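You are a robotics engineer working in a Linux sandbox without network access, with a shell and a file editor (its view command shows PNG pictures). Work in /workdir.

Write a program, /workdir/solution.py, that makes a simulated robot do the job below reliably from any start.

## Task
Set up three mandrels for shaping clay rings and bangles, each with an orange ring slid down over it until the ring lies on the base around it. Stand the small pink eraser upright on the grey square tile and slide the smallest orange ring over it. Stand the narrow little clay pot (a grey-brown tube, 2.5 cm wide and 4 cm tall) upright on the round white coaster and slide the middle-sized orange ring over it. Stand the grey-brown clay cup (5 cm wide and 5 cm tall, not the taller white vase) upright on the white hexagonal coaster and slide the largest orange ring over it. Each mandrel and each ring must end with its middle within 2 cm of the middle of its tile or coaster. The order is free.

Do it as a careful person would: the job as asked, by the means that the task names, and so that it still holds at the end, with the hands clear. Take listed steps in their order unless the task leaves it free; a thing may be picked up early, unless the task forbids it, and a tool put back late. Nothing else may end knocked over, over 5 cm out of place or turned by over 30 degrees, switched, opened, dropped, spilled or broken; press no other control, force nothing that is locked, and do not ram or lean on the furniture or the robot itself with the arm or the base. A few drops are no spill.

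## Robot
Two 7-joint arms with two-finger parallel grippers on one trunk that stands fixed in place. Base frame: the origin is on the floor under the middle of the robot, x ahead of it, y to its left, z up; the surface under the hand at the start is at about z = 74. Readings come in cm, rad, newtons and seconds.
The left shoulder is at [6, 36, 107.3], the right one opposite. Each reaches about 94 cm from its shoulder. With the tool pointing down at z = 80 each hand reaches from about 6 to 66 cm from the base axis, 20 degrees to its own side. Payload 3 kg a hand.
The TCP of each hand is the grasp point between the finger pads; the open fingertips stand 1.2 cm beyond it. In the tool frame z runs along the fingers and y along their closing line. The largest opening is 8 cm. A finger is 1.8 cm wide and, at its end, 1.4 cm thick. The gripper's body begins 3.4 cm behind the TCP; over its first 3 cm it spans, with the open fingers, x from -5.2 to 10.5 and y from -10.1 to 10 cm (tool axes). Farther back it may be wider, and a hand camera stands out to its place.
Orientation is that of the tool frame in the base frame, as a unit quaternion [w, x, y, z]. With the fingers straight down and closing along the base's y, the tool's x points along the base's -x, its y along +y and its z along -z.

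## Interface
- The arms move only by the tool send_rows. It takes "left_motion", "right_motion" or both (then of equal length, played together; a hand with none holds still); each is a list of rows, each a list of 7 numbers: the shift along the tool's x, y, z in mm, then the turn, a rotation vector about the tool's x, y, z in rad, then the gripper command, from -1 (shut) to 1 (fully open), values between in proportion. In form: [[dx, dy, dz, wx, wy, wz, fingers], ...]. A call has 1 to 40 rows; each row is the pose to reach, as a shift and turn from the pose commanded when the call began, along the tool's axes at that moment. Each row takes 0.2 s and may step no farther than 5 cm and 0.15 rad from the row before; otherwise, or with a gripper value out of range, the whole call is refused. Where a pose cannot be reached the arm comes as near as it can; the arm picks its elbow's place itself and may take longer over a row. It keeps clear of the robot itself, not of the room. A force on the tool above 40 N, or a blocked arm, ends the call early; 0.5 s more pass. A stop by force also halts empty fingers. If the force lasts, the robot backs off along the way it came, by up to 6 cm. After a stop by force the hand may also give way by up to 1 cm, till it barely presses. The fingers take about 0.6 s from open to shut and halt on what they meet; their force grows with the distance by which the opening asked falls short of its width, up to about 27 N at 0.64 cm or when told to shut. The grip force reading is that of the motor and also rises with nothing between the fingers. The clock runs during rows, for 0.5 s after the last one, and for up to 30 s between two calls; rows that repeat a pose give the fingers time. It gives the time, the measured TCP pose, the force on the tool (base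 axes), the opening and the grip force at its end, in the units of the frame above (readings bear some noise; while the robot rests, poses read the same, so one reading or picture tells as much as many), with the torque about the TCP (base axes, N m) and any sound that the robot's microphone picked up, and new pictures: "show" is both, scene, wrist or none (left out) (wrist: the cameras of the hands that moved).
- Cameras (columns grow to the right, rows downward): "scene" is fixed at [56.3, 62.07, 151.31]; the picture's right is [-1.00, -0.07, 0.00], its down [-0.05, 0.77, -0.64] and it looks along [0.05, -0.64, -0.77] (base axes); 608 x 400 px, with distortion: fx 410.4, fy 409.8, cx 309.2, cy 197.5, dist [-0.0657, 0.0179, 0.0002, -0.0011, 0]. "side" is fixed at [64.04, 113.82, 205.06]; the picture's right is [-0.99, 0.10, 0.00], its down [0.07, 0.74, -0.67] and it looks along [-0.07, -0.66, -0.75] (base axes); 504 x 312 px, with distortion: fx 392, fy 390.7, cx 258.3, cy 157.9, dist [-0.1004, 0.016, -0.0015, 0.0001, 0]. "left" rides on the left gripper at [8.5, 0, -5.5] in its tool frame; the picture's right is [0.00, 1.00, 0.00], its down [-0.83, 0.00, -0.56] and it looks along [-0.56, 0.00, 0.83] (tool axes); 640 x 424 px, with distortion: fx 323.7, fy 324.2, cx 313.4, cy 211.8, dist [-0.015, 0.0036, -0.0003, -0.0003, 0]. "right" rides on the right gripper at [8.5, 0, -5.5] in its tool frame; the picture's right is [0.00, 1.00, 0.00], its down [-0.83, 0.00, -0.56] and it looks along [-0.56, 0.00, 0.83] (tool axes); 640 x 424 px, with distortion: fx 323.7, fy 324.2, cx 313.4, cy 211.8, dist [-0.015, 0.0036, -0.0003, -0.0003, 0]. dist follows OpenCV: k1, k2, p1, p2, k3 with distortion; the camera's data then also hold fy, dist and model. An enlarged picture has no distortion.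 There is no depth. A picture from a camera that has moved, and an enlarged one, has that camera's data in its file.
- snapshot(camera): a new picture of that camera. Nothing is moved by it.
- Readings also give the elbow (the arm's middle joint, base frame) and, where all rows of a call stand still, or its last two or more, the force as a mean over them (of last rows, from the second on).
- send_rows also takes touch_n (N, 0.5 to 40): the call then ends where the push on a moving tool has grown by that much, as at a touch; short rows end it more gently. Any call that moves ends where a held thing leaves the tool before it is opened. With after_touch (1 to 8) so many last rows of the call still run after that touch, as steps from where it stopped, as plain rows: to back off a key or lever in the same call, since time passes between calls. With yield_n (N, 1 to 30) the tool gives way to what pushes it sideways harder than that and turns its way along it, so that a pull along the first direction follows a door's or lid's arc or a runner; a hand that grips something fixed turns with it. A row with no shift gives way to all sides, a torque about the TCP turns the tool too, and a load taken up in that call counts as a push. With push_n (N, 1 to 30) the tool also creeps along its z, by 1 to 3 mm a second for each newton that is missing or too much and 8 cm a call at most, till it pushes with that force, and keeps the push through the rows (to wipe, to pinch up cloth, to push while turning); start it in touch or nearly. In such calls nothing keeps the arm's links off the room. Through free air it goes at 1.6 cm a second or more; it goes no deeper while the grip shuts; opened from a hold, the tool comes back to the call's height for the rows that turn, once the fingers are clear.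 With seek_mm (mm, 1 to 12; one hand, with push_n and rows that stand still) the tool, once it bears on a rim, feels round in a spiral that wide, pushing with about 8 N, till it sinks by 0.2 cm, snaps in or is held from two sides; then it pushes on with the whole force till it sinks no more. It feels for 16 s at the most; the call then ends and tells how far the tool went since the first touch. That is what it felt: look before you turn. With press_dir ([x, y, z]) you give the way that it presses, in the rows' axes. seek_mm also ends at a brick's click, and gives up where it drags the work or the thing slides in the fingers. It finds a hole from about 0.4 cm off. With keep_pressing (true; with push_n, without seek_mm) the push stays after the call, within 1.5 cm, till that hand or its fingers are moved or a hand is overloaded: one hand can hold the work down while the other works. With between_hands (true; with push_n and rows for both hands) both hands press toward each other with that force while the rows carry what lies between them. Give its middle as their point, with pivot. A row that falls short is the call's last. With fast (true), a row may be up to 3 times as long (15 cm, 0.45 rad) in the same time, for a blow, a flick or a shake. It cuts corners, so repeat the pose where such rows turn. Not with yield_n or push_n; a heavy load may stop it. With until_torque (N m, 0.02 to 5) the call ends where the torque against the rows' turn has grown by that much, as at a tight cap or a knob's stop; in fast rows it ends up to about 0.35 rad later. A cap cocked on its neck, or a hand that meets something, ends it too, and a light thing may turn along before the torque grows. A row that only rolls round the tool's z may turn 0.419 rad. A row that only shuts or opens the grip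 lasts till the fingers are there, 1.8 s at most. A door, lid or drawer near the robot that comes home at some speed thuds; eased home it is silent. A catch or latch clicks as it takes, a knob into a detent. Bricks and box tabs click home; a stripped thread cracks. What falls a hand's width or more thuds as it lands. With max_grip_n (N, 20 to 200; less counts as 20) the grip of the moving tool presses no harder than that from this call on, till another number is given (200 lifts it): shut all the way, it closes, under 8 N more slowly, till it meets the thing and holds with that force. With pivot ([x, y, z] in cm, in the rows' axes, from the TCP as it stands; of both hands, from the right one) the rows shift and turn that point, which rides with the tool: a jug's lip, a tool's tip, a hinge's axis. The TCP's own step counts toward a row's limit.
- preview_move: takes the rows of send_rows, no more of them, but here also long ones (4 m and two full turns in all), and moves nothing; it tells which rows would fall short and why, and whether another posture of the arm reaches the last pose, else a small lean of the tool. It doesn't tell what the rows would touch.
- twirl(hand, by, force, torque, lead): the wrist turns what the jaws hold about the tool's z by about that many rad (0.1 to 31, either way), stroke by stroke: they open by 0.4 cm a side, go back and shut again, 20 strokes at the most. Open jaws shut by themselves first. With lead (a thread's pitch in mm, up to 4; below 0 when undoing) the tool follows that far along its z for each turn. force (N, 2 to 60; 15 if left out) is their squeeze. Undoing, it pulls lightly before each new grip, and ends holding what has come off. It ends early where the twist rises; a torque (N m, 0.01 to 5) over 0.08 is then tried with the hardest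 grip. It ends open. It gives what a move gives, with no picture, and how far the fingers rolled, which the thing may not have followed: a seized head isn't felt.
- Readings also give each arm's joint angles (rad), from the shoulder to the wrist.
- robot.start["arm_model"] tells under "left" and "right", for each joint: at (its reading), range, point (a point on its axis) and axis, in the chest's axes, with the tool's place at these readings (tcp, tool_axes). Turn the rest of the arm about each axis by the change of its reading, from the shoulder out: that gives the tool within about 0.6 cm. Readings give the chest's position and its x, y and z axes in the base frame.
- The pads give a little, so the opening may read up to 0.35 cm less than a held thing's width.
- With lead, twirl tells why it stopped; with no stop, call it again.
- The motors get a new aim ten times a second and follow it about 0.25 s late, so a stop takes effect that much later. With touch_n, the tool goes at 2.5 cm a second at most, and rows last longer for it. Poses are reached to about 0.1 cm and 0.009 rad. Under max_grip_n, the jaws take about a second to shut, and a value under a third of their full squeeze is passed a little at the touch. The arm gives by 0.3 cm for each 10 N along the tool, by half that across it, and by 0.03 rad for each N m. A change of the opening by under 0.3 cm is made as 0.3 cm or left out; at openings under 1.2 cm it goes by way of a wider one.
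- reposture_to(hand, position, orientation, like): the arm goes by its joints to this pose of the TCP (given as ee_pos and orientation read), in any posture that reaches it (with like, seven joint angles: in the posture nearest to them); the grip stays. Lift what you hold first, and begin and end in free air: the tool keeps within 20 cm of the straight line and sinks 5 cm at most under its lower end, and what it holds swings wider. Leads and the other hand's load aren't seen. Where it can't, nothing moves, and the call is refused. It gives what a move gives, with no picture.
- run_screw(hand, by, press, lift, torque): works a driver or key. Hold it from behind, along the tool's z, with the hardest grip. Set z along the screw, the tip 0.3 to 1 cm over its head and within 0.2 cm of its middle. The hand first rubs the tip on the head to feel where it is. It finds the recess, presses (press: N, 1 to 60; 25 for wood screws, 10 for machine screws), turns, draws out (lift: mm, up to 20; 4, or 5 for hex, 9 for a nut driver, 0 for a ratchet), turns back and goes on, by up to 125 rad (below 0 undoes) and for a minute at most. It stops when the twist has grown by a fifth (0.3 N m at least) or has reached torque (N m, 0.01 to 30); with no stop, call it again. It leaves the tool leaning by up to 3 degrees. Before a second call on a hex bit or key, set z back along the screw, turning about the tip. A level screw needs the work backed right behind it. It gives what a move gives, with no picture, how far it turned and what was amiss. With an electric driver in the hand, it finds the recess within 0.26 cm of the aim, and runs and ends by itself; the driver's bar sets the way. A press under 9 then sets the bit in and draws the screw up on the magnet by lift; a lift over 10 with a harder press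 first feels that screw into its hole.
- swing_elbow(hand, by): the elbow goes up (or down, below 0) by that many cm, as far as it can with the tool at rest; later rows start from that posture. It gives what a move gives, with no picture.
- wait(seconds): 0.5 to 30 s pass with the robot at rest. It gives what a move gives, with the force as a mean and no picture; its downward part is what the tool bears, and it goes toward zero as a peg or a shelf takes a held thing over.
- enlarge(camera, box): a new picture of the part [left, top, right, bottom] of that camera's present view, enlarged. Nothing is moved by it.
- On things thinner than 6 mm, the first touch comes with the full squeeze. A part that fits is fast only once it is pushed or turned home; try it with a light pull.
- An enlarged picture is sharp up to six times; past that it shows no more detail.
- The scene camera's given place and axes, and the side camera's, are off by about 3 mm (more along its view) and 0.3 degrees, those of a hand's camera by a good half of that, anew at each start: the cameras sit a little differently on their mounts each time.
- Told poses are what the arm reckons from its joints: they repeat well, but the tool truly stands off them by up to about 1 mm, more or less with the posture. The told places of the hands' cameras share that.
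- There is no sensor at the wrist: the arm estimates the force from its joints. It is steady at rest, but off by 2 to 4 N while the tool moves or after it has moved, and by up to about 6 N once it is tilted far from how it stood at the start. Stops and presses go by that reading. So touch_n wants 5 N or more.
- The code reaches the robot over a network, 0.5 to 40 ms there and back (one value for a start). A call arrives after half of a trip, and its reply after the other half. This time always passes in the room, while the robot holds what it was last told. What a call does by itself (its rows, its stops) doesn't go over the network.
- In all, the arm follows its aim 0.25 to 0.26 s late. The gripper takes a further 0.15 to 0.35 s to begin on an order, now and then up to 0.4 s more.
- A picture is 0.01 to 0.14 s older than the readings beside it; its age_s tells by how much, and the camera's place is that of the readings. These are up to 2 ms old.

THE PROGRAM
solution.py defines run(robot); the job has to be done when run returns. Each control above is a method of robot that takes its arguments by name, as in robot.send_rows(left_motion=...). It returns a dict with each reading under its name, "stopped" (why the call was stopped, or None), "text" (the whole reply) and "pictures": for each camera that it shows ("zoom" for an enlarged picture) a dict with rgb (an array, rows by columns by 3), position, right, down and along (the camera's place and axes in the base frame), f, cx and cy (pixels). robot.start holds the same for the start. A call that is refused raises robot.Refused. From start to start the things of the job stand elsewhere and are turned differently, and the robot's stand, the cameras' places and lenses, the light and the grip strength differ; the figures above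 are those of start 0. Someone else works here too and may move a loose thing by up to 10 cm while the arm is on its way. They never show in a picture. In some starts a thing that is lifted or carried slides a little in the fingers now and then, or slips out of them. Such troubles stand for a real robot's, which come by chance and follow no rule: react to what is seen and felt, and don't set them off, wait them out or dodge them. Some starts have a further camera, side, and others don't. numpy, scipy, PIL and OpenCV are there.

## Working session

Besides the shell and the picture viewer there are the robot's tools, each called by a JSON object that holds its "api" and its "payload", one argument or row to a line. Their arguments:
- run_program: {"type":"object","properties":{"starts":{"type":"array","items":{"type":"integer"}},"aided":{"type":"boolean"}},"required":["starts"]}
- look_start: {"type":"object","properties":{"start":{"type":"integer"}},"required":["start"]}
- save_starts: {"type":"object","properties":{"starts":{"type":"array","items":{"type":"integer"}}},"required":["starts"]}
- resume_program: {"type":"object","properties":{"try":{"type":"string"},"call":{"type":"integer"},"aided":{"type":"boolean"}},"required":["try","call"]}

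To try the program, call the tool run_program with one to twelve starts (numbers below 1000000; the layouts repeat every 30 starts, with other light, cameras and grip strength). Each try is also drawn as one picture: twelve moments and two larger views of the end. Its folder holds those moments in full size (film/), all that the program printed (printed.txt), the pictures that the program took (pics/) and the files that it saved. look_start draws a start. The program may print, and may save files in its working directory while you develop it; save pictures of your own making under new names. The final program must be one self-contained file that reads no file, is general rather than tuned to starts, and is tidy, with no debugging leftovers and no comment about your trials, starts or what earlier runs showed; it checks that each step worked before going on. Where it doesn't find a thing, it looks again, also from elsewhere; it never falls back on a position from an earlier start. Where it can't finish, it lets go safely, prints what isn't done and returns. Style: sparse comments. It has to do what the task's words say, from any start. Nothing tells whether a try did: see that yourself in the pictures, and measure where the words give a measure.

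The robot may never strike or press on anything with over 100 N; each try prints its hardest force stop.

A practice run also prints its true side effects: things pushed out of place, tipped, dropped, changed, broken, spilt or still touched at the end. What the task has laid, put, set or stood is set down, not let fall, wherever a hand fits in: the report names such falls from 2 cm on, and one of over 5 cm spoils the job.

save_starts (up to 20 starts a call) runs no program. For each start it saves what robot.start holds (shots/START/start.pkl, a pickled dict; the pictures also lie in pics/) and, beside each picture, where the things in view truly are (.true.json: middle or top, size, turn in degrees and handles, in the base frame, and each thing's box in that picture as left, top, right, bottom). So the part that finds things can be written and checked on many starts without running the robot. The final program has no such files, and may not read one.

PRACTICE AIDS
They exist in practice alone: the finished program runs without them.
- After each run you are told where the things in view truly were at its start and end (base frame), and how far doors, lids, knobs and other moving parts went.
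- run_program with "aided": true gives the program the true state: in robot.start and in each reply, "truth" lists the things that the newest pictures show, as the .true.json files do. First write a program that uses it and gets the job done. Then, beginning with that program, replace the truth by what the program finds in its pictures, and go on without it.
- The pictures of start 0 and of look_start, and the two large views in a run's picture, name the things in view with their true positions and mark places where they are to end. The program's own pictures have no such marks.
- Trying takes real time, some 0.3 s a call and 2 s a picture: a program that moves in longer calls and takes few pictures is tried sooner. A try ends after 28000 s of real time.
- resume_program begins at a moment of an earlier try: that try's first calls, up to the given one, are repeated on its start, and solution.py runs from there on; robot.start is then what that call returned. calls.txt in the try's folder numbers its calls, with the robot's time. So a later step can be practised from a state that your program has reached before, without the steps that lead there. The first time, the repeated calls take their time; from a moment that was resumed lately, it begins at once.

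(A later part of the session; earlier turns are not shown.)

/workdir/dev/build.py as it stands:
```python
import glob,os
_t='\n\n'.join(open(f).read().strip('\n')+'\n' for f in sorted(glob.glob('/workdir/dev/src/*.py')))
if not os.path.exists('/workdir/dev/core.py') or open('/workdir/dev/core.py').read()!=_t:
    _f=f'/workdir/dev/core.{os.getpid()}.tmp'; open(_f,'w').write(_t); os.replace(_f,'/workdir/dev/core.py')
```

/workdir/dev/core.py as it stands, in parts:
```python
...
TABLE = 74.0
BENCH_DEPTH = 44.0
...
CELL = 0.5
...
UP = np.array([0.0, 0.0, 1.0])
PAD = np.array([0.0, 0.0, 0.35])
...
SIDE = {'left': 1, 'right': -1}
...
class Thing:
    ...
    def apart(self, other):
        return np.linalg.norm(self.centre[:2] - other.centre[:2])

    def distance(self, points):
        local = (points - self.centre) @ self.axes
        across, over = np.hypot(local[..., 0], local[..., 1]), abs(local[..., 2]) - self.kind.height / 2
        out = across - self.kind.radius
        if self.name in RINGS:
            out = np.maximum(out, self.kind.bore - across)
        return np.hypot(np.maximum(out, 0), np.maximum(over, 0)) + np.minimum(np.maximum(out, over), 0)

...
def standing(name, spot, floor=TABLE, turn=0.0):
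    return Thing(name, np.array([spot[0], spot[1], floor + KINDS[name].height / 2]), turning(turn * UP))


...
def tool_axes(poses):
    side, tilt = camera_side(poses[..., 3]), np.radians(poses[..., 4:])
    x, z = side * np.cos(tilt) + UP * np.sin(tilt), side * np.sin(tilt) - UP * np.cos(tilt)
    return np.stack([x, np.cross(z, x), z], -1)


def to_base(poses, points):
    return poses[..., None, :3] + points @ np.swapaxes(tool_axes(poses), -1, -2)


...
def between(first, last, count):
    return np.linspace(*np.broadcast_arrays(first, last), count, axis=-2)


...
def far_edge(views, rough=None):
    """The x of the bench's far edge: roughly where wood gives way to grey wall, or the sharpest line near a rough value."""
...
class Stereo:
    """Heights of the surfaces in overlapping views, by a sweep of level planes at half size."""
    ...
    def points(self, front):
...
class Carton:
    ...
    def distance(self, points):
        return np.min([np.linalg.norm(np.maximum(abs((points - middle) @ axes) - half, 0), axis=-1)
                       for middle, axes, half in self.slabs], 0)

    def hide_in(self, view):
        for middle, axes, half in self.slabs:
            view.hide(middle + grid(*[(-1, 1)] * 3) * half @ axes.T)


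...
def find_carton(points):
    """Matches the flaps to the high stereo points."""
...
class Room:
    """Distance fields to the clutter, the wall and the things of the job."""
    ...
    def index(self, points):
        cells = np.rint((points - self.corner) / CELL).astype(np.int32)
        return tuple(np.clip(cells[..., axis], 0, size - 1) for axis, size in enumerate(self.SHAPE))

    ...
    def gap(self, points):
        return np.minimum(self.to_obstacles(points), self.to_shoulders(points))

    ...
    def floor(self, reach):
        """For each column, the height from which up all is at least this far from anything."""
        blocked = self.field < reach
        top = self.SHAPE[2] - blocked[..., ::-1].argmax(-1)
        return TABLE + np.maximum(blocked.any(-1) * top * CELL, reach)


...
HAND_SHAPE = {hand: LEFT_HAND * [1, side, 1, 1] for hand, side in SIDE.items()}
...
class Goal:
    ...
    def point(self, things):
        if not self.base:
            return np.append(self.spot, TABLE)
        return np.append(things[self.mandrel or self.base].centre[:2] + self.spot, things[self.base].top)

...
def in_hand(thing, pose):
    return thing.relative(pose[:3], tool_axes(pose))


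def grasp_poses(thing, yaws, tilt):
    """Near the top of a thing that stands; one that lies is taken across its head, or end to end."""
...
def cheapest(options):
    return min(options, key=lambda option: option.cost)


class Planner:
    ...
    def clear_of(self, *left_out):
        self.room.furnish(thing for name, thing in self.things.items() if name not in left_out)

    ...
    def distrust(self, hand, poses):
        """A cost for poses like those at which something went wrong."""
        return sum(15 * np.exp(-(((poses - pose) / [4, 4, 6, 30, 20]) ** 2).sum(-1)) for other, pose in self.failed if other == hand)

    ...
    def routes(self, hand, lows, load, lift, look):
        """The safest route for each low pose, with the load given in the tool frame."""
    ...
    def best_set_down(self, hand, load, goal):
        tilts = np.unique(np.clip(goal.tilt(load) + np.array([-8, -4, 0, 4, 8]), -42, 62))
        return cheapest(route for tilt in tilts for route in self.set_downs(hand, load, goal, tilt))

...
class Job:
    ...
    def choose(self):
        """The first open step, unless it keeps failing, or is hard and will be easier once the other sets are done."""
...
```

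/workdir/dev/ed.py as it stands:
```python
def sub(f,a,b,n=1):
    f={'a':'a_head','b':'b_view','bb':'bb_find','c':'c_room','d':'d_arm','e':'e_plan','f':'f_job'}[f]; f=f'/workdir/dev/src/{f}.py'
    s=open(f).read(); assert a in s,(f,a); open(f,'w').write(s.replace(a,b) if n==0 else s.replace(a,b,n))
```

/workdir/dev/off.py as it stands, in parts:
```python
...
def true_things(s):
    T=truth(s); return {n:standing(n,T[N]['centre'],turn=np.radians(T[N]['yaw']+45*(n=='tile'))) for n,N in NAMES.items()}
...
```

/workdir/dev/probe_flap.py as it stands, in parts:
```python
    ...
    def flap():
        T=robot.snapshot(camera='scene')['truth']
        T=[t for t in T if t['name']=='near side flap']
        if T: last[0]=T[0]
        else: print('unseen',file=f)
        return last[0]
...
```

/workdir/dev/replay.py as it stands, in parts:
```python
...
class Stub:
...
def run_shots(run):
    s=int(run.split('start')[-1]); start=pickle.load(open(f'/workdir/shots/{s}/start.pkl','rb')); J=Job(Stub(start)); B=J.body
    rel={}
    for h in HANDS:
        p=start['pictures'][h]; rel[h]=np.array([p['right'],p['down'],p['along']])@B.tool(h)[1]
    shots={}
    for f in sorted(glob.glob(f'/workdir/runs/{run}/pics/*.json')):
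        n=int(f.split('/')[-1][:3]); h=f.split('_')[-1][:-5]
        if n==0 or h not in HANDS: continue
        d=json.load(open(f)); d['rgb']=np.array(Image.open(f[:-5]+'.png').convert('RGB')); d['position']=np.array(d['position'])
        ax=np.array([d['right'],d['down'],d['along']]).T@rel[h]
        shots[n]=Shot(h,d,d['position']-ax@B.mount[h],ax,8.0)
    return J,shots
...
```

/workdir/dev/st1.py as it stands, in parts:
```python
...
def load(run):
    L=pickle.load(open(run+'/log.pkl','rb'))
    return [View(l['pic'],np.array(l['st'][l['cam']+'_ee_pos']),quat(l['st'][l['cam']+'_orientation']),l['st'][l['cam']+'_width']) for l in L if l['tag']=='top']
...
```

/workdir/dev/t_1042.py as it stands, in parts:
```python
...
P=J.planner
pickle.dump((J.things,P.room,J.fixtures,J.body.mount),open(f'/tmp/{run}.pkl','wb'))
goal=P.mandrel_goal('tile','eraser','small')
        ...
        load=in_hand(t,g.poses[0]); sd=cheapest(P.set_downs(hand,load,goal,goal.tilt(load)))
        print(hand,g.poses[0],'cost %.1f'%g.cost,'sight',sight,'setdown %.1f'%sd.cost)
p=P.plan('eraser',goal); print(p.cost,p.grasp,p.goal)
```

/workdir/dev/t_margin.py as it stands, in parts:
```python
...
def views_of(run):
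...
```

View /workdir/dev/m1.png

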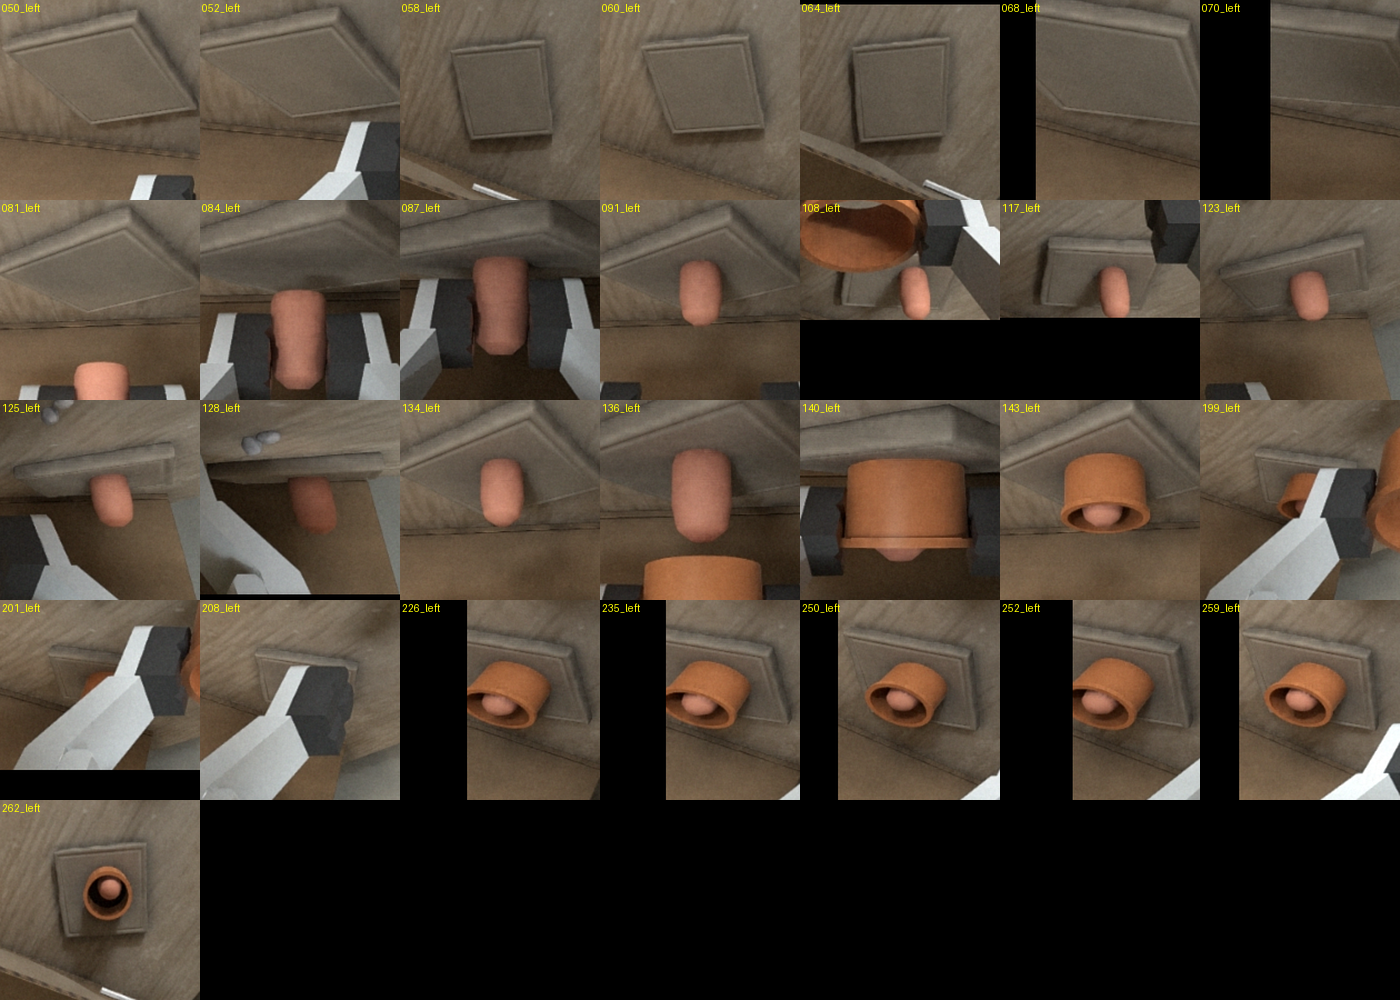

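```bash
cd /workdir && python3 - <<'EOF'
import json,glob
seen={}
for f in glob.glob('shots/1042/pics/*.true.json')+glob.glob('shots/1046/pics/*.true.json'):
    d=json.load(open(f))
    L=d if isinstance(d,list) else d.get('things',d)
    for t in L:
        seen[(f.split('/')[1],t['name'])]=t
for k,t in sorted(seen.items()):
    if k[0]=='1042': print(k,{a:b for a,b in t.items() if a in('middle','top','size')})
EOF
cat > dev/t_reach.py <<'EOF'
from replay import *
import core
np.set_printoptions(precision=2,suppress=True,linewidth=200)
for run in ('045_start1042','045_start1046'):
    things,room,fix,mount=pickle.load(open(f'/tmp/{run}.pkl','rb'))
    s=int(run.split('start')[-1]); start=pickle.load(open(f'/workdir/shots/{s}/start.pkl','rb')); J=Job(Stub(start))
    P=Planner(room,J.body,things,[]); t=things['eraser']; c=fix[0]; m,ax,h=c.slabs[0]
    P.clear_of('eraser')
    if '1042' in run:
        top=room.floor(0.3)-TABLE
        i,j,_=room.index(t.centre); print('heights, x down from',room.corner[0]+CELL*(i-30),'y from',room.corner[1]+CELL*(j-6)); print(top[i-30:i:2,j-6:j+22:2])
    for pad,tilt in (([0,0,.35],-34),([-.5,0,.8],-35)):
        core.PAD[:]=pad
        lows=grasp_poses(t,np.arange(-105,-55,5.),tilt); rs=P.routes('left',lows,in_hand(t,lows[0]),.5,6.5)
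        for r in rs:
            sp=HAND_SHAPE['left']; pts=to_base(r.poses[0],sp[:,:3])
            g=room.gap(pts)-sp[:,3]; gc=c.distance(pts)-sp[:,3]
            print(pad,r.poses[0],'cost %.1f'%r.cost,'gap %.2f'%g.min(),sp[g.argmin()],'carton %.2f'%gc.min(),sp[gc.argmin()])
EOF
python3 dev/t_reach.py
```

```text
('1042', 'back end flap') {}
('1042', 'ball stylus') {'size': [12.8, 1.0, 1.0]}
('1042', 'clay chiminea') {'size': [8.5, 4.8, 10.2]}
('1042', 'damp clay cup') {'size': [5.0, 4.9, 5.1]}
('1042', 'damp clay tile') {'size': [6.9, 6.9, 0.7]}
('1042', 'far side flap') {}
('1042', 'front end flap') {}
('1042', 'hexagonal clay coaster') {'size': [7.6, 6.7, 0.7]}
('1042', 'large shaping ring') {'size': [6.4, 6.4, 2.0]}
('1042', 'medium shaping ring') {'size': [4.8, 4.8, 2.0]}
('1042', 'near side flap') {}
('1042', 'pink eraser') {'size': [1.7, 1.7, 2.4]}
('1042', 'round clay coaster') {'size': [7.6, 7.7, 0.7]}
('1042', 'sandpaper') {}
('1042', 'small shaping ring') {'size': [3.4, 3.4, 2.0]}
('1042', 'tall clay pot') {'size': [2.5, 2.5, 4.0]}
heights, x down from 34.29999923706055 y from -26.5
[[ 0.3  0.3  0.3  3.5  3.   3.   2.5  2.5  2.5  2.5  2.5  2.   0.3  0.3]
 [ 0.3  0.3  3.5  3.5  3.5  3.5  3.5  3.5  3.5  3.   2.5  1.5  0.3  5.5]
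 [ 0.3  0.3  3.   4.5  4.5  4.5  5.   4.5  4.5  3.5  3.   2.   0.3  5.5]
 [ 0.3  0.3  3.   5.   5.   5.   5.   5.   5.   4.   3.   2.   0.3  5.5]
 [ 0.3  0.3  3.   5.   5.   5.5  5.5  5.   5.   4.5  4.5  1.5  0.3  0.3]
 [ 0.3  0.3  3.   3.5  5.   5.5  6.   6.   5.5  5.   2.5  0.3  0.3  0.3]
 [ 0.3  0.3  3.   3.5  3.5  5.   6.   6.   5.   2.5  0.3  0.3  0.3  0.3]
 [ 0.3  3.   3.5  2.5  2.5  3.   3.5  3.5  1.5  0.3  0.3  0.3  0.3  0.3]
 [ 0.3  3.5  2.5  1.5  0.3  0.3  3.   3.5  0.3  0.3  0.3  0.3  0.3  0.3]
 [ 1.5  3.5  2.   0.3  0.3  0.3  3.   3.   0.3  0.3  0.3  0.3  0.3  0.3]
 [ 2.5  3.5  2.   1.5  2.   3.   3.5  3.   0.3  0.3  0.3  0.3  0.3  0.3]
 [ 0.3  3.5  3.5  2.5  3.   3.   3.   2.   0.3  0.3  0.3  0.3  0.3  0.3]
 [ 2.   3.5  3.5  3.   3.   3.   2.5  0.3  0.3  0.3  0.3  0.3  0.3  0.3]
 [13.5 14.  14.  14.  14.5 14.5 14.5  0.3  0.3  0.3  0.3  0.3  0.3  0.3]
 [13.5 13.5 14.  14.  14.5 14.5 14.5  0.3  0.3  0.3  0.3  0.3  0.3  0.3]]
[0, 0, 0.35] [  49.58  -23.46   75.84 -105.    -34.  ] cost 719.1 gap -1.83 [ -1.3   6.6 -13.    2.2] carton -1.83 [ -1.3   6.6 -13.    2.2]
[0, 0, 0.35] [  49.56  -23.46   75.84 -100.    -34.  ] cost 213.1 gap -1.13 [ -1.3   6.6 -13.    2.2] carton -1.13 [ -1.3   6.6 -13.    2.2]
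[0, 0, 0.35] [ 49.55 -23.46  75.84 -95.   -34.  ] cost 126.1 gap -0.50 [ 0.  -9.6 -3.9  0.5] carton -0.45 [ -1.3   6.6 -13.    2.2]
[0, 0, 0.35] [ 49.53 -23.45  75.84 -90.   -34.  ] cost 141.5 gap -0.54 [ 0.  -7.9 -5.6  2.2] carton -0.33 [ -3.81   0.81 -11.5    0.5 ]
[0, 0, 0.35] [ 49.51 -23.46  75.84 -85.   -34.  ] cost 205.0 gap -0.65 [ 0.  -7.9 -5.6  2.2] carton -0.24 [ -3.81   0.81 -11.5    0.5 ]
[0, 0, 0.35] [ 49.5  -23.46  75.84 -80.   -34.  ] cost 490.0 gap -0.50 [ 1.3 -9.6 -3.9  0.5] carton -0.29 [ -3.81  -0.81 -11.5    0.5 ]
[0, 0, 0.35] [ 49.48 -23.46  75.84 -75.   -34.  ] cost 488.5 gap -0.45 [ 1.3 -9.6 -3.9  0.5] carton -0.39 [ -3.81  -0.81 -11.5    0.5 ]
[0, 0, 0.35] [ 49.46 -23.47  75.84 -70.   -34.  ] cost 521.6 gap -0.40 [ -3.81  -0.81 -11.5    0.5 ] carton -0.50 [ -3.81  -0.81 -11.5    0.5 ]
[0, 0, 0.35] [ 49.45 -23.47  75.84 -65.   -34.  ] cost 545.2 gap -0.48 [-1.  -1.  -9.8  2.2] carton -0.50 [-1.  -1.  -9.8  2.2]
[0, 0, 0.35] [ 49.43 -23.48  75.84 -60.   -34.  ] cost 585.5 gap -0.54 [-1.  -1.  -9.8  2.2] carton -0.56 [-1.  -1.  -9.8  2.2]
[-0.5, 0, 0.8] [  49.75  -22.81   75.92 -105.    -35.  ] cost 180.4 gap -1.04 [ -1.3   6.6 -13.    2.2] carton -1.04 [ -1.3   6.6 -13.    2.2]
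[-0.5, 0, 0.8] [  49.68  -22.8    75.92 -100.    -35.  ] cost 79.1 gap -0.32 [ 0.  -9.6 -3.9  0.5] carton -0.31 [ -1.3   6.6 -13.    2.2]
[-0.5, 0, 0.8] [ 49.61 -22.79  75.92 -95.   -35.  ] cost 79.0 gap -0.50 [ 0.  -9.6 -3.9  0.5] carton 0.05 [-4.7  1.  -7.8  0.5]
[-0.5, 0, 0.8] [ 49.53 -22.78  75.92 -90.   -35.  ] cost 105.7 gap -0.53 [ 0.  -7.9 -5.6  2.2] carton 0.08 [-4.7  1.  -7.8  0.5]
[-0.5, 0, 0.8] [ 49.45 -22.79  75.92 -85.   -35.  ] cost 178.5 gap -0.78 [ 0.  -7.9 -5.6  2.2] carton 0.10 [-4.7  1.  -7.8  0.5]
[-0.5, 0, 0.8] [ 49.38 -22.8   75.92 -80.   -35.  ] cost 373.6 gap -0.84 [ 0.  -7.9 -5.6  2.2] carton 0.08 [-4.7 -1.  -7.8  0.5]
[-0.5, 0, 0.8] [ 49.3  -22.81  75.92 -75.   -35.  ] cost 448.2 gap -0.55 [ 0.  -7.9 -5.6  2.2] carton 0.06 [-4.7 -1.  -7.8  0.5]
[-0.5, 0, 0.8] [ 49.23 -22.83  75.92 -70.   -35.  ] cost 473.4 gap -0.48 [ 1.3 -9.6 -3.9  0.5] carton 0.04 [-4.7 -1.  -7.8  0.5]
[-0.5, 0, 0.8] [ 49.16 -22.86  75.92 -65.   -35.  ] cost 482.2 gap -0.02 [ 0.  -7.9 -5.6  2.2] carton -0.02 [-1.  -1.  -9.8  2.2]
[-0.5, 0, 0.8] [ 49.1  -22.9   75.92 -60.   -35.  ] cost 547.6 gap -0.09 [-1.  -1.  -9.8  2.2] carton -0.10 [-1.  -1.  -9.8  2.2]
[0, 0, 0.35] [  42.7   -12.98   75.84 -105.    -34.  ] cost 648.1 gap -1.80 [ -1.3   6.6 -13.    2.2] carton -1.80 [ -1.3   6.6 -13.    2.2]
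[0, 0, 0.35] [  42.68  -12.98   75.84 -100.    -34.  ] cost 165.8 gap -1.10 [ -1.3   6.6 -13.    2.2] carton -1.10 [ -1.3   6.6 -13.    2.2]
[0, 0, 0.35] [ 42.66 -12.97  75.84 -95.   -34.  ] cost 87.3 gap -0.43 [ -1.3   6.6 -13.    2.2] carton -0.50 [ -3.81   0.81 -11.5    0.5 ]
[0, 0, 0.35] [ 42.65 -12.97  75.84 -90.   -34.  ] cost 68.7 gap -0.32 [ -3.81   0.81 -11.5    0.5 ] carton -0.40 [ -3.81   0.81 -11.5    0.5 ]
[0, 0, 0.35] [ 42.63 -12.97  75.84 -85.   -34.  ] cost 59.6 gap -0.30 [ -3.81  -0.81 -11.5    0.5 ] carton -0.31 [ -3.81   0.81 -11.5    0.5 ]
[0, 0, 0.35] [ 42.61 -12.98  75.84 -80.   -34.  ] cost 70.0 gap -0.38 [ -3.81  -0.81 -11.5    0.5 ] carton -0.39 [ -3.81  -0.81 -11.5    0.5 ]
[0, 0, 0.35] [ 42.6  -12.98  75.84 -75.   -34.  ] cost 87.7 gap -0.46 [ -3.81  -0.81 -11.5    0.5 ] carton -0.49 [ -3.81  -0.81 -11.5    0.5 ]
[0, 0, 0.35] [ 42.58 -12.99  75.84 -70.   -34.  ] cost 170.4 gap -0.46 [ -3.81  -0.81 -11.5    0.5 ] carton -0.50 [ -3.81  -0.81 -11.5    0.5 ]
[0, 0, 0.35] [ 42.56 -12.99  75.84 -65.   -34.  ] cost 625.6 gap -0.53 [-1.  -1.  -9.8  2.2] carton -0.55 [-1.  -1.  -9.8  2.2]
[0, 0, 0.35] [ 42.55 -13.    75.84 -60.   -34.  ] cost 667.2 gap -0.62 [-1.  -1.  -9.8  2.2] carton -0.63 [-1.  -1.  -9.8  2.2]
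[-0.5, 0, 0.8] [  42.87  -12.33   75.92 -105.    -35.  ] cost 142.1 gap -1.01 [ -1.3   6.6 -13.    2.2] carton -1.01 [ -1.3   6.6 -13.    2.2]
[-0.5, 0, 0.8] [  42.8   -12.31   75.92 -100.    -35.  ] cost 46.5 gap -0.28 [ -1.3   6.6 -13.    2.2] carton -0.28 [ -1.3   6.6 -13.    2.2]
[-0.5, 0, 0.8] [ 42.72 -12.3   75.92 -95.   -35.  ] cost 42.0 gap 0.04 [-4.7  1.  -7.8  0.5] carton 0.04 [-4.7  1.  -7.8  0.5]
[-0.5, 0, 0.8] [ 42.65 -12.3   75.92 -90.   -35.  ] cost 40.1 gap 0.06 [-4.7  1.  -7.8  0.5] carton 0.06 [-4.7  1.  -7.8  0.5]
[-0.5, 0, 0.8] [ 42.57 -12.3   75.92 -85.   -35.  ] cost 40.1 gap 0.08 [-4.7  1.  -7.8  0.5] carton 0.08 [-4.7  1.  -7.8  0.5]
[-0.5, 0, 0.8] [ 42.5  -12.31  75.92 -80.   -35.  ] cost 43.6 gap 0.06 [-4.7 -1.  -7.8  0.5] carton 0.06 [-4.7 -1.  -7.8  0.5]
[-0.5, 0, 0.8] [ 42.42 -12.33  75.92 -75.   -35.  ] cost 49.0 gap 0.04 [-4.7 -1.  -7.8  0.5] carton 0.04 [-4.7 -1.  -7.8  0.5]
[-0.5, 0, 0.8] [ 42.35 -12.35  75.92 -70.   -35.  ] cost 78.1 gap 0.02 [-4.7 -1.  -7.8  0.5] carton 0.02 [-4.7 -1.  -7.8  0.5]
[-0.5, 0, 0.8] [ 42.28 -12.38  75.92 -65.   -35.  ] cost 290.8 gap -0.12 [-1.  -1.  -9.8  2.2] carton -0.12 [-1.  -1.  -9.8  2.2]
[-0.5, 0, 0.8] [ 42.21 -12.42  75.92 -60.   -35.  ] cost 373.0 gap -0.33 [ -3.16  -2.29 -11.5    0.5 ] carton -0.38 [ -3.16  -2.29 -11.5    0.5 ]
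```

```bash
cd /workdir && python3 - <<'EOF'
import sys
sys.path.insert(0,'dev')
from ed import sub
sub('a',"PAD = np.array([0.0, 0.0, 0.35])\n","PAD_MIDDLE, PAD_CORNER = np.array([0.0, 0.0, 0.35]), np.array([-0.5, 0.0, 0.8])\n")
sub('c',"""    @staticmethod
    def to_shoulders(points):""","""    def hides(self, spots, eyes):
        return self.clutter[self.index(between(spots, eyes, 40))].min(-1) < 0.4

    @staticmethod
    def to_shoulders(points):""")
sub('e',"def grasp_poses(thing, yaws, tilt):","def grasp_poses(thing, yaws, tilt, pad=PAD_MIDDLE):")
sub('e',"tool_axes(poses) @ PAD)","tool_axes(poses) @ pad)")
sub('e',"""        costs += abs(lows[:, 3] + 40 * SIDE[hand]) / 300 + self.distrust(hand, lows)
""","""        blind = self.room.hides(lows[:, None, :3], to_base(poses[:, 2:], self.body.mount[hand][None])[:, :, 0])
        costs += abs(lows[:, 3] + 40 * SIDE[hand]) / 300 + self.distrust(hand, lows) + 10 * blind.sum(1)
""")
sub('e',"""        \"\"\"The best route for each way in which the thing can sit in the hand.\"\"\"
        self.clear_of(thing.name)
        if thing.upright:
            choices = itertools.product([self.yaws(hand)], self.TILTS)
""","""        \"\"\"The best route for each way in which the thing can sit in the hand. The pads' corner reaches farther under a flap.\"\"\"
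        self.clear_of(thing.name)
        if thing.upright:
            choices = [(self.yaws(hand), tilt, PAD_MIDDLE if tilt > -35 else PAD_CORNER) for tilt in self.TILTS]
""")
sub('e',"""None], self.STEEP_TILTS)
        for yaws, tilt in choices:
            lows = grasp_poses(thing, yaws, tilt)
            yield cheapest(self.routes(hand, lows, in_hand(thing, lows[0]), 0.5, 6.5))
""","""None], self.STEEP_TILTS, [PAD_MIDDLE])
        for yaws, tilt, pad in choices:
            lows = grasp_poses(thing, yaws, tilt, pad)
            route = cheapest(self.routes(hand, lows, in_hand(thing, lows[0]), 0.5, 6.5))
            yield replace(route, cost=route.cost + 10 * (pad is PAD_CORNER))
""")
sub('e',"TILTS = (-34, -30,","TILTS = (-40, -35, -34, -30,")
sub('f',"""        if seen is None or seen.apart(known)""","""        if seen is None and self.planner.room.hides(known.centre + known.rise * UP / 2, views[-1].eye):
            return np.zeros(3)
        if seen is None or seen.apart(known)""")
EOF
python3 dev/build.py; grep -n "PAD\b" dev/src/*.py; cat dev/t_plan.py | head -40; cat dev/off.py | head -40; cat dev/t_review.py
```

```text
from off import *
import copy
from harness import fmt
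class FakeBody:
    def __init__(s,seed):
        st=pickle.load(open(f'shots/{seed%30}/start.pkl','rb'))
        s.arms={h:Arm(st['arm_model'][h],np.array(st['chest position']),np.array(st['chest axes'])) for h in HANDS}
        s.q={h:np.array(st[h+'_joint angles']) for h in HANDS}; s.p={h:np.r_[st[h+'_ee_pos'],0,0] for h in HANDS}
    def pose(s,h): return s.p[h]
    def joints(s,h): return s.q[h]
def carton(s): return Carton(*(np.array([54.9,-32.7])+offset(s)),np.radians(6.1))
def room_of(s,T):
    L=pickle.load(open(f'runs/006_start{s}/log.pkl','rb'))
    V=[mkview(l) for l in L if l['tag']=='top']; E=70+offset(s)[0]; S=stereo_of(V,s)
    for v in V: v.wood=np.median(np.log(v.rgb[:300:5,::5]+10.)@TINT,(0,1))
    return Room(E,S,S.points(E-BENCH_DEPTH),carton(s),T.values())
R0=room_of(30,true_things(30))
def moved_room(s):
    d=offset(s)-offset(30); R=copy.copy(R0); R.edge=R0.edge+d[0]; R.corner=R0.corner+np.r_[d,0]; return R
def gaps(P,route,load):
    S=np.concatenate([between(a,b,6) for a,b in zip(route.poses,route.poses[1:])])
    return [round(float((P.room.gap(to_base(S,x[:,:3]))-x[:,3]).min()),1) for x in(fingers(opening(load),load),HAND_SHAPE[route.hand])]
if __name__=='__main__':
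  for s in map(int,sys.argv[1:]):
    T=true_things(s); J=Job.__new__(Job); J.things=T; P=J.planner=Planner(moved_room(s),FakeBody(s),T); t=time.time(); order=[]
    for i in range(12):
        st=J.choose()
        if st is None: break
        c,n,g,goal=st; load=T[n].relative(g.poses[0,:3],tool_axes(g.poses[0])); d=P.best_set_down(g.hand,load,goal); a2=gaps(P,d,load); P.clear_of(n); a=gaps(P,g,load)
        k=lambda x:round(np.linalg.norm(x.poses[2,:2]-x.poses[0,:2])); order.append(n+g.hand[0].upper())
        if g.cost+d.cost>9 or not goal.base: print(f'{s:2} {n:7}{g.hand:6}tilt {g.poses[0,4]:4.0f} pick {g.cost:5.1f} yaw {g.poses[0,3]:5.0f} k{k(g)} {a} | put {d.cost:5.1f} yaw {d.poses[0,3]:5.0f} k{k(d)} {a2} {fmt(goal)}')
        p=goal.point(T); T[n]=standing(n,p,p[2])
    if len(order)!=6 or order[0][0]!='e' or time.time()-t>15: print(s,order,f'{time.time()-t:.0f}s')
import sys,os,pickle,time; sys.path.insert(0,'/workdir/dev')
import build
from core import *
import core
from truth import truth,offset,NAMES
from base import quat
np.set_printoptions(precision=2,suppress=True,linewidth=200)
def mkview(l):
    st=l['st'];h=l['cam']
    return View(l['pic'],l['pic']['position'],0).hide_fingers(np.array(st[h+'_ee_pos']),quat(st[h+'_orientation']),st[h+'_width'])
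def true_things(s):
    T=truth(s); return {n:standing(n,T[N]['centre'],turn=np.radians(T[N]['yaw']+45*(n=='tile'))) for n,N in NAMES.items()}
def stereo_of(V,key):
    f=f'/workdir/dev/cache/{key}.pkl'
    if os.path.exists(f):
        S=Stereo.__new__(Stereo); S.views=V; S.heights=[h.astype(np.float32) for h in pickle.load(open(f,'rb'))]
    else:
        S=Stereo(V); pickle.dump([h.astype(np.float32) for h in S.heights],open(f,'wb'))
    return S
def show_room(R,things,s):
    solid=R.clutter==0
    H=np.where(solid.any(-1),(60-solid[...,::-1].argmax(-1))*.5,0)
    im=cv2.applyColorMap(np.clip(H*12+20,0,255).astype(np.uint8),cv2.COLORMAP_TURBO); im[H==0]=0; im[(H==0)&R.bare]=70
    im=cv2.resize(im,None,fx=3,fy=3,interpolation=cv2.INTER_NEAREST)
    px=lambda p:(int((p[1]-R.corner[1])*6+1),int((p[0]-R.corner[0])*6+1))
    for t in things.values(): cv2.circle(im,px(t.centre),int(t.kind.radius*6),(255,255,255),1)
    o=offset(s); a=np.array([.994,.11]);b=np.array([-.11,.994]);p=np.array([54.1,-26.1])+o
    cv2.polylines(im,[np.array([px(p+a*i*12+b*j*6.7) for i,j in((-1,0),(-1,1),(1,1),(1,0))])],True,(0,0,0),1)
    cv2.putText(im,str(s),(5,20),0,.7,(255,255,255),2); return im
import glob
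def truth_things(l):
    out={}
    for n,t in l['truth'].items():
        th=Thing(n,np.array(t['centre'],float),turning(np.radians(t['yaw']+{'tile':45,'hex':HEX0}.get(n,0))*UP))
        if not t.get('held') and t['tilt']<3:
            th.centre[2]=(74 if th.foot<74.4 else 74.7)+th.kind.height/2
        out[n]=th
    return out
HEX0=0
_logs={}
from t_margin import *
for run in sys.argv[1:]:
    s=int(run.split('start')[-1]); J,V=views_of(run); T=true_things(s%30); o=offset(s%30)
    edge=far_edge(V,J.edge); C=Carton(54.9+o[0],-32.3+o[1],np.radians(7.2)); J.fixtures=[C]
    for v in V: C.hide_in(v)
    t0=time.process_time(); chart=Chart(V,(edge-23,0),(24,60)); J.review(KINDS,chart)
    bad=[(n,t.centre.round(1).tolist()) for n,t in J.things.items() if t.apart(T[n])>.5 or not t.upright]
    L=[(l.name,round(l.apart(T[l.name]),1)) for n in J.missing() for l in leads(n,chart,J.others(n))]
    print(s,*([bad,J.missing(),L] if bad or J.missing() else []),f'{time.process_time()-t0:.0f}s',end='; ',flush=True)
```

```bash
cd /workdir && cat dev/t_margin.py | head -30; ls shots | tr '\n' ' '; ls runs | sed 's/_start/ /' | awk '$1>=30{printf "%s_%s ",$1,$2}'; df -h /tmp /workdir | tail -2
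```

```text
from replay import *
def views_of(run):
    f=f'/workdir/runs/{run}/log.pkl'
    if os.path.exists(f):
        A=pickle.load(open(f,'rb')); L=[l for l in A if l['tag']=='survey'][:18]
        st=dict(A[0]['st'],pictures={l['cam']:l['pic'] for l in A[:2]}); J=Job(Stub(st))
        first=[Shot(l['cam'],l['pic'],np.array(l['st'][l['cam']+'_ee_pos']),quat(l['st'][l['cam']+'_orientation']),l['st'][l['cam']+'_width']) for l in L]
    else:
        J,shots=run_shots(run); first=list(shots.values())[:18]
    for h in HANDS: J.body.calibrate([s for s in first if s.hand==h])
    return J,[J.body.view(s) for s in first]
def peaks(chart,shapes,n=30):
    M=np.array([chart.match(t) for t in shapes],np.float32); b=M.max(0)
    P=sorted(np.argwhere((b==ndimage.maximum_filter(b,11))&(b>.3)),key=lambda p:-b[tuple(p)])[:n]
    return [(b[x,y],replace(shapes[M[:,x,y].argmax()],centre=shapes[0].centre+np.append(chart.corner+chart.CELL*np.array([x,y]),0))) for x,y in P]
if __name__=='__main__':
  for run in sys.argv[1:]:
    s=int(run.split('start')[-1]); J,V=views_of(run); T=true_things(s%30); o=offset(s%30)
    edge=far_edge(V,J.edge); C=Carton(54.9+o[0],-32.7+o[1],np.radians(6.3))
    for v in V: C.hide_in(v)
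    chart=Chart(V,(edge-23,0),(24,60)); out=[]; others=[C]
    for n in KINDS:
        k=KINDS[n].corners; P=peaks(chart,[standing(n,(0,0),TABLE,a) for a in (np.arange(0,2*np.pi/k,.13) if k else [0])])
        if n in('tile','eraser','cup','pot'):
            like=np.array([likeness(p,V,others) for _,p in P]); hit=[i for i,(_,p) in enumerate(P) if p.apart(T[n])<1.2]
            if hit:
                i=hit[0]; fl=lambda p:likeness(fit(p,V,others,[.3,.3,.1,.06*(k>0)],UP,(.03,.03,1,.09)),V,others)
                wrong=[j for j in np.argsort(-like) if P[j][1].apart(T[n])>3][:2]
                out.append(f'{n} #{i+1} L#{(like[:8]>like[i]).sum()+1}/{(like[:20]>like[i]).sum()+1} {fl(P[i][1]):.2f}>{max([fl(P[j][1]) for j in wrong],default=0):.2f}')
            else: out.append(f'{n} NONE')
0 1 10 1000 1001 1002 1003 1004 1005 1006 1007 1008 1009 1010 1011 1012 1013 1014 1015 1016 1017 1018 1019 1020 1021 1022 1040 1042 1046 1049 11 12 13 14 15 16 17 18 19 2 20 21 22 23 24 25 26 27 28 29 3 30 31 32 33 34 35 36 37 38 39 4 400 401 402 403 404 405 406 407 408 409 410 411 412 413 414 415 416 417 418 419 420 421 422 423 424 425 426 427 428 429 430 431 432 433 434 435 436 437 438 439 440 441 442 443 444 445 446 447 448 449 450 451 452 453 454 455 456 462 466 476 5 6 7 8 9 030_518 031_518 032_402 032_531 032_536 032_544 033_531 033_536 033_550 033_553 034_536 034_560 034_561 034_564 035_570 035_571 035_572 035_573 035_574 035_575 035_576 035_577 035_578 035_579 035_580 035_581 036_582 036_583 036_584 036_585 036_586 036_587 036_588 036_589 036_590 036_591 036_592 036_600 037_1000 037_1001 037_1002 037_1003 037_1004 037_1005 037_1006 037_1007 037_1008 037_1009 037_1010 037_1011 038_1003 039_1003 040_1003 041_1012 041_1013 041_1014 041_1015 041_1016 041_1017 041_1018 041_1019 041_1020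 041_1021 041_1022 041_1023 043_1019 045_1038 045_1039 045_1040 045_1041 045_1042 045_1043 045_1044 045_1045 045_1046 045_1047 045_1048 045_1049 /dev/vda        252G   14G   69G  17% /
/dev/vda        252G   14G   69G  17% /
```

```bash
cd /workdir && mkdir -p dev/rooms && cat > dev/mkrooms.py <<'EOF'
from t_margin import *
for run in sys.argv[1:]:
    s=int(run.split('start')[-1]); J,V=views_of(run); T=true_things(s%30)
    edge=far_edge(V,J.edge); S=Stereo(V); pts=S.points(edge-BENCH_DEPTH); C=find_carton(pts)
    for v in V: C.hide_in(v)
    R=Room(edge,S,pts,C,T.values()); J.body.robot=None; J.body.state.pop('pictures',None); J.body.state.pop('truth',None)
    pickle.dump((R.__dict__,C.__dict__,{n:(t.centre,t.axes) for n,t in T.items()},J.body.state,{h:a.__dict__ for h,a in J.body.arms.items()},J.body.mount),open(f'/workdir/dev/rooms/{s%30}.pkl','wb')); print(s%30,end=' ',flush=True)
EOF
export OMP_NUM_THREADS=1 OPENBLAS_NUM_THREADS=1
(python3 dev/mkrooms.py $(for s in $(seq 570 581); do echo 035_start$s; done) 041_start1013 041_start1014 041_start1015 > /tmp/ma.txt 2>&1 &
python3 dev/mkrooms.py $(for s in $(seq 582 592); do echo 036_start$s; done) 041_start1016 041_start1017 041_start1018 041_start1019 > /tmp/mb.txt 2>&1; wait); cat /tmp/ma.txt /tmp/mb.txt
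```

```text
Traceback (most recent call last):
  File "/workdir/dev/mkrooms.py", line 3, in <module>
    s=int(run.split('start')[-1]); J,V=views_of(run); T=true_things(s%30)
                                       ~~~~~~~~^^^^^
  File "/workdir/dev/t_margin.py", line 9, in views_of
    J,shots=run_shots(run); first=list(shots.values())[:18]
            ~~~~~~~~~^^^^^
  File "/workdir/dev/replay.py", line 8, in run_shots
    s=int(run.split('start')[-1]); start=pickle.load(open(f'/workdir/shots/{s}/start.pkl','rb')); J=Job(Stub(start)); B=J.body
                                                     ~~~~^^^^^^^^^^^^^^^^^^^^^^^^^^^^^^^^^^^^^^
FileNotFoundError: [Errno 2] No such file or directory: '/workdir/shots/570/start.pkl'
12 13 14 15 16 17 18 19 20 21 22 26 27 28 29 
```

```bash
cd /workdir && export OMP_NUM_THREADS=1 OPENBLAS_NUM_THREADS=1
(python3 dev/mkrooms.py 036_start600 $(for s in $(seq 571 577); do echo 035_start$s; done)  > /tmp/ma.txt 2>&1 &
python3 dev/mkrooms.py $(for s in $(seq 578 581); do echo 035_start$s; done) 041_start1013 041_start1014 041_start1015 > /tmp/mb.txt 2>&1; wait); cat /tmp/ma.txt /tmp/mb.txt; ls dev/rooms | wc -l
cat > dev/t_seq.py <<'EOF'
"""t_seq.py MODULE layouts... : the planned steps on cached rooms"""
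import sys,pickle,importlib,time; sys.path.insert(0,'/workdir/dev')
import build, numpy as np
np.set_printoptions(precision=1,suppress=True,linewidth=200)
def load(M,s):
    r,c,T,state,arms,mount=pickle.load(open(f'/workdir/dev/rooms/{s}.pkl','rb'))
    def mk(cls,d): o=cls.__new__(cls); o.__dict__.update(d); return o
    B=mk(M.Body,dict(state=state,arms={h:mk(M.Arm,a) for h,a in arms.items()},mount=mount,yaw=dict.fromkeys(M.HANDS,0.)))
    T={n:M.Thing(n,*v) for n,v in T.items()}; C=mk(M.Carton,c)
    J=mk(M.Job,dict(things=T,load=None,picks=dict.fromkeys(M.KINDS,0),body=B,fixtures=[C])); J.planner=M.Planner(mk(M.Room,r),B,T,[])
    return J,C
def cgap(M,C,route):
    S=np.concatenate([M.between(a,b,6) for a,b in zip(route.poses,route.poses[1:])]); x=M.HAND_SHAPE[route.hand]
    return (C.distance(M.to_base(S,x[:,:3]))-x[:,3]).min()
if __name__=='__main__':
  M=importlib.import_module(sys.argv[1])
  for s in map(int,sys.argv[2:]):
    J,C=load(M,s); T=J.things; P=J.planner
    for i in range(12):
        p=J.choose()
        if p is None: break
        g=p.grasp; ld=M.in_hand(T[p.name],g.poses[0]); d=P.best_set_down(g.hand,ld,p.goal)
        print(f'{s:2} {p.name:7}{g.hand[0]} tilt {g.poses[0,4]:4.0f} yaw {g.poses[0,3]:5.0f} {g.cost:4.0f} | tilt {d.poses[0,4]:4.0f} yaw {d.poses[0,3]:5.0f} {d.cost:4.0f} {p.goal.base}',flush=True)
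        q=p.goal.point(T); T[p.name]=M.standing(p.name,q,q[2])
EOF
(python3 dev/t_seq.py final_045 $(seq 0 29) > /tmp/sa.txt 2>&1 & python3 dev/t_seq.py core $(seq 0 29) > /tmp/sb.txt 2>&1; wait); wc -l /tmp/sa.txt /tmp/sb.txt; diff /tmp/sa.txt /tmp/sb.txt
```

```text
0 1 2 3 4 5 6 7 8 9 10 11 23 24 25 30
Still running in the background as job /tmp/bash_jobs.1000/44c9ac901008 (pid 14585).
```

```bash
cat /tmp/bash_jobs.1000/44c9ac901008/stdout; awk '$8>8 || $14>8' /tmp/sb.txt
```

```text
0 1 2 3 4 5 6 7 8 9 10 11 23 24 25 30
  187 /tmp/sa.txt
  186 /tmp/sb.txt
  373 total
8c8
<  1 small  l tilt    0 yaw   -20    1 | tilt    0 yaw   -60    0 tile
---
>  1 small  l tilt  -35 yaw   -60   17 | tilt  -35 yaw   -90    3 tile
14c14
<  2 small  l tilt    0 yaw   -20    1 | tilt    0 yaw   -60    0 tile
---
>  2 small  l tilt    0 yaw   -20   21 | tilt    0 yaw   -60    0 tile
20c20
<  3 small  l tilt    0 yaw   -20    1 | tilt    0 yaw   -60    0 tile
---
>  3 small  l tilt    0 yaw   -20   21 | tilt    0 yaw   -60    0 tile
45,46c45
<  7 small  r tilt   34 yaw   140   10 | tilt   30 yaw    90    2 None
<  7 small  l tilt  -24 yaw   -90    2 | tilt  -24 yaw   -80    2 tile
---
>  7 small  l tilt  -35 yaw   -40   28 | tilt  -35 yaw   -70    2 tile
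78,79c77
< 12 small  l tilt    0 yaw    10    1 | tilt    0 yaw   -40    0 None
< 12 small  l tilt  -34 yaw  -170    3 | tilt  -38 yaw   -90   14 tile
---
> 12 small  l tilt  -35 yaw   -60   22 | tilt  -35 yaw   -90    8 tile
133c131
< 21 small  l tilt   -9 yaw    30    3 | tilt   -9 yaw   -80    1 tile
---
> 21 small  l tilt   -9 yaw    30   23 | tilt   -9 yaw   -80    1 tile
150c148
< 24 eraser l tilt  -17 yaw  -140    9 | tilt  -17 yaw   -90    2 tile
---
> 24 eraser l tilt  -17 yaw   -10   10 | tilt  -17 yaw   -90    2 tile
158c156,157
< 25 small  l tilt  -34 yaw   -70    9 | tilt  -38 yaw   -80   12 tile
---
> 25 small  l tilt   -9 yaw   -50    1 | tilt   -9 yaw   -70    0 None
> 25 small  l tilt  -35 yaw  -160   15 | tilt  -35 yaw   -80    7 tile
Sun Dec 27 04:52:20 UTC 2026
 1 small  l tilt  -35 yaw   -60   17 | tilt  -35 yaw   -90    3 tile
 2 small  l tilt    0 yaw   -20   21 | tilt    0 yaw   -60    0 tile
 3 small  l tilt    0 yaw   -20   21 | tilt    0 yaw   -60    0 tile
 7 eraser r tilt  -34 yaw    40   20 | tilt  -30 yaw   210    3 None
 7 small  l tilt  -35 yaw   -40   28 | tilt  -35 yaw   -70    2 tile
 8 eraser l tilt  -34 yaw   -80   10 | tilt  -30 yaw   -80    2 tile
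 9 eraser l tilt  -24 yaw    20   13 | tilt  -28 yaw   -40    4 tile
10 cup    l tilt   -9 yaw   -10   10 | tilt   -9 yaw   -40    0 hex
11 eraser l tilt  -34 yaw  -100   24 | tilt  -30 yaw   -90    3 None
11 small  r tilt   34 yaw   140    3 | tilt   34 yaw   120    9 tile
12 eraser l tilt   -9 yaw   -10   43 | tilt   -9 yaw   -50    0 None
12 small  l tilt  -35 yaw   -60   22 | tilt  -35 yaw   -90    8 tile
13 eraser l tilt  -24 yaw   -20   16 | tilt  -24 yaw   -90    4 tile
17 eraser l tilt  -34 yaw  -100   18 | tilt  -34 yaw   -80    3 tile
17 cup    l tilt  -17 yaw   -20   11 | tilt  -17 yaw   -40    0 hex
19 cup    l tilt  -17 yaw   -20   12 | tilt  -17 yaw   -30    0 hex
21 eraser l tilt   -9 yaw    10   14 | tilt   -9 yaw   -80    1 tile
21 small  l tilt   -9 yaw    30   23 | tilt   -9 yaw   -80    1 tile
22 small  l tilt  -34 yaw   -80    3 | tilt  -38 yaw   -90   10 tile
24 eraser l tilt  -17 yaw   -10   10 | tilt  -17 yaw   -90    2 tile
25 eraser r tilt   34 yaw   130   19 | tilt   30 yaw    40    2 None
25 small  l tilt  -35 yaw  -160   15 | tilt  -35 yaw   -80    7 tile
29 eraser l tilt  -34 yaw   -90   21 | tilt  -34 yaw   -90    5 tile
29 small  l tilt  -34 yaw   -90    3 | tilt  -38 yaw   -90    9 tile
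```

```bash
cd /workdir && python3 - <<'EOF'
import sys
sys.path.insert(0,'dev')
from ed import sub
sub('c',"self.index(between(spots, eyes, 40))]","self.index(between(spots, eyes, 40)[..., 6:, :])]")
EOF
python3 dev/build.py; export OMP_NUM_THREADS=1 OPENBLAS_NUM_THREADS=1
(python3 dev/t_seq.py core 1 2 3 7 > /tmp/sc.txt 2>&1 & python3 dev/t_seq.py core 12 21 24 25 > /tmp/sd.txt 2>&1; wait); cat /tmp/sc.txt /tmp/sd.txt > /tmp/se.txt; awk '$1==1||$1==2||$1==3||$1==7||$1==12||$1==21||$1==24||$1==25' /tmp/sa.txt | diff - /tmp/se.txt
```

```text
30c30
< 12 small  l tilt  -34 yaw  -170    3 | tilt  -38 yaw   -90   14 tile
---
> 12 small  l tilt  -35 yaw  -170   14 | tilt  -35 yaw   -90    8 tile
41c41
< 24 eraser l tilt  -17 yaw  -140    9 | tilt  -17 yaw   -90    2 tile
---
> 24 eraser l tilt  -17 yaw   -10   10 | tilt  -17 yaw   -90    2 tile
49c49,50
< 25 small  l tilt  -34 yaw   -70    9 | tilt  -38 yaw   -80   12 tile
---
> 25 small  l tilt   -9 yaw   -50    1 | tilt   -9 yaw   -70    0 None
> 25 small  l tilt  -35 yaw  -160   15 | tilt  -35 yaw   -80    7 tile
```

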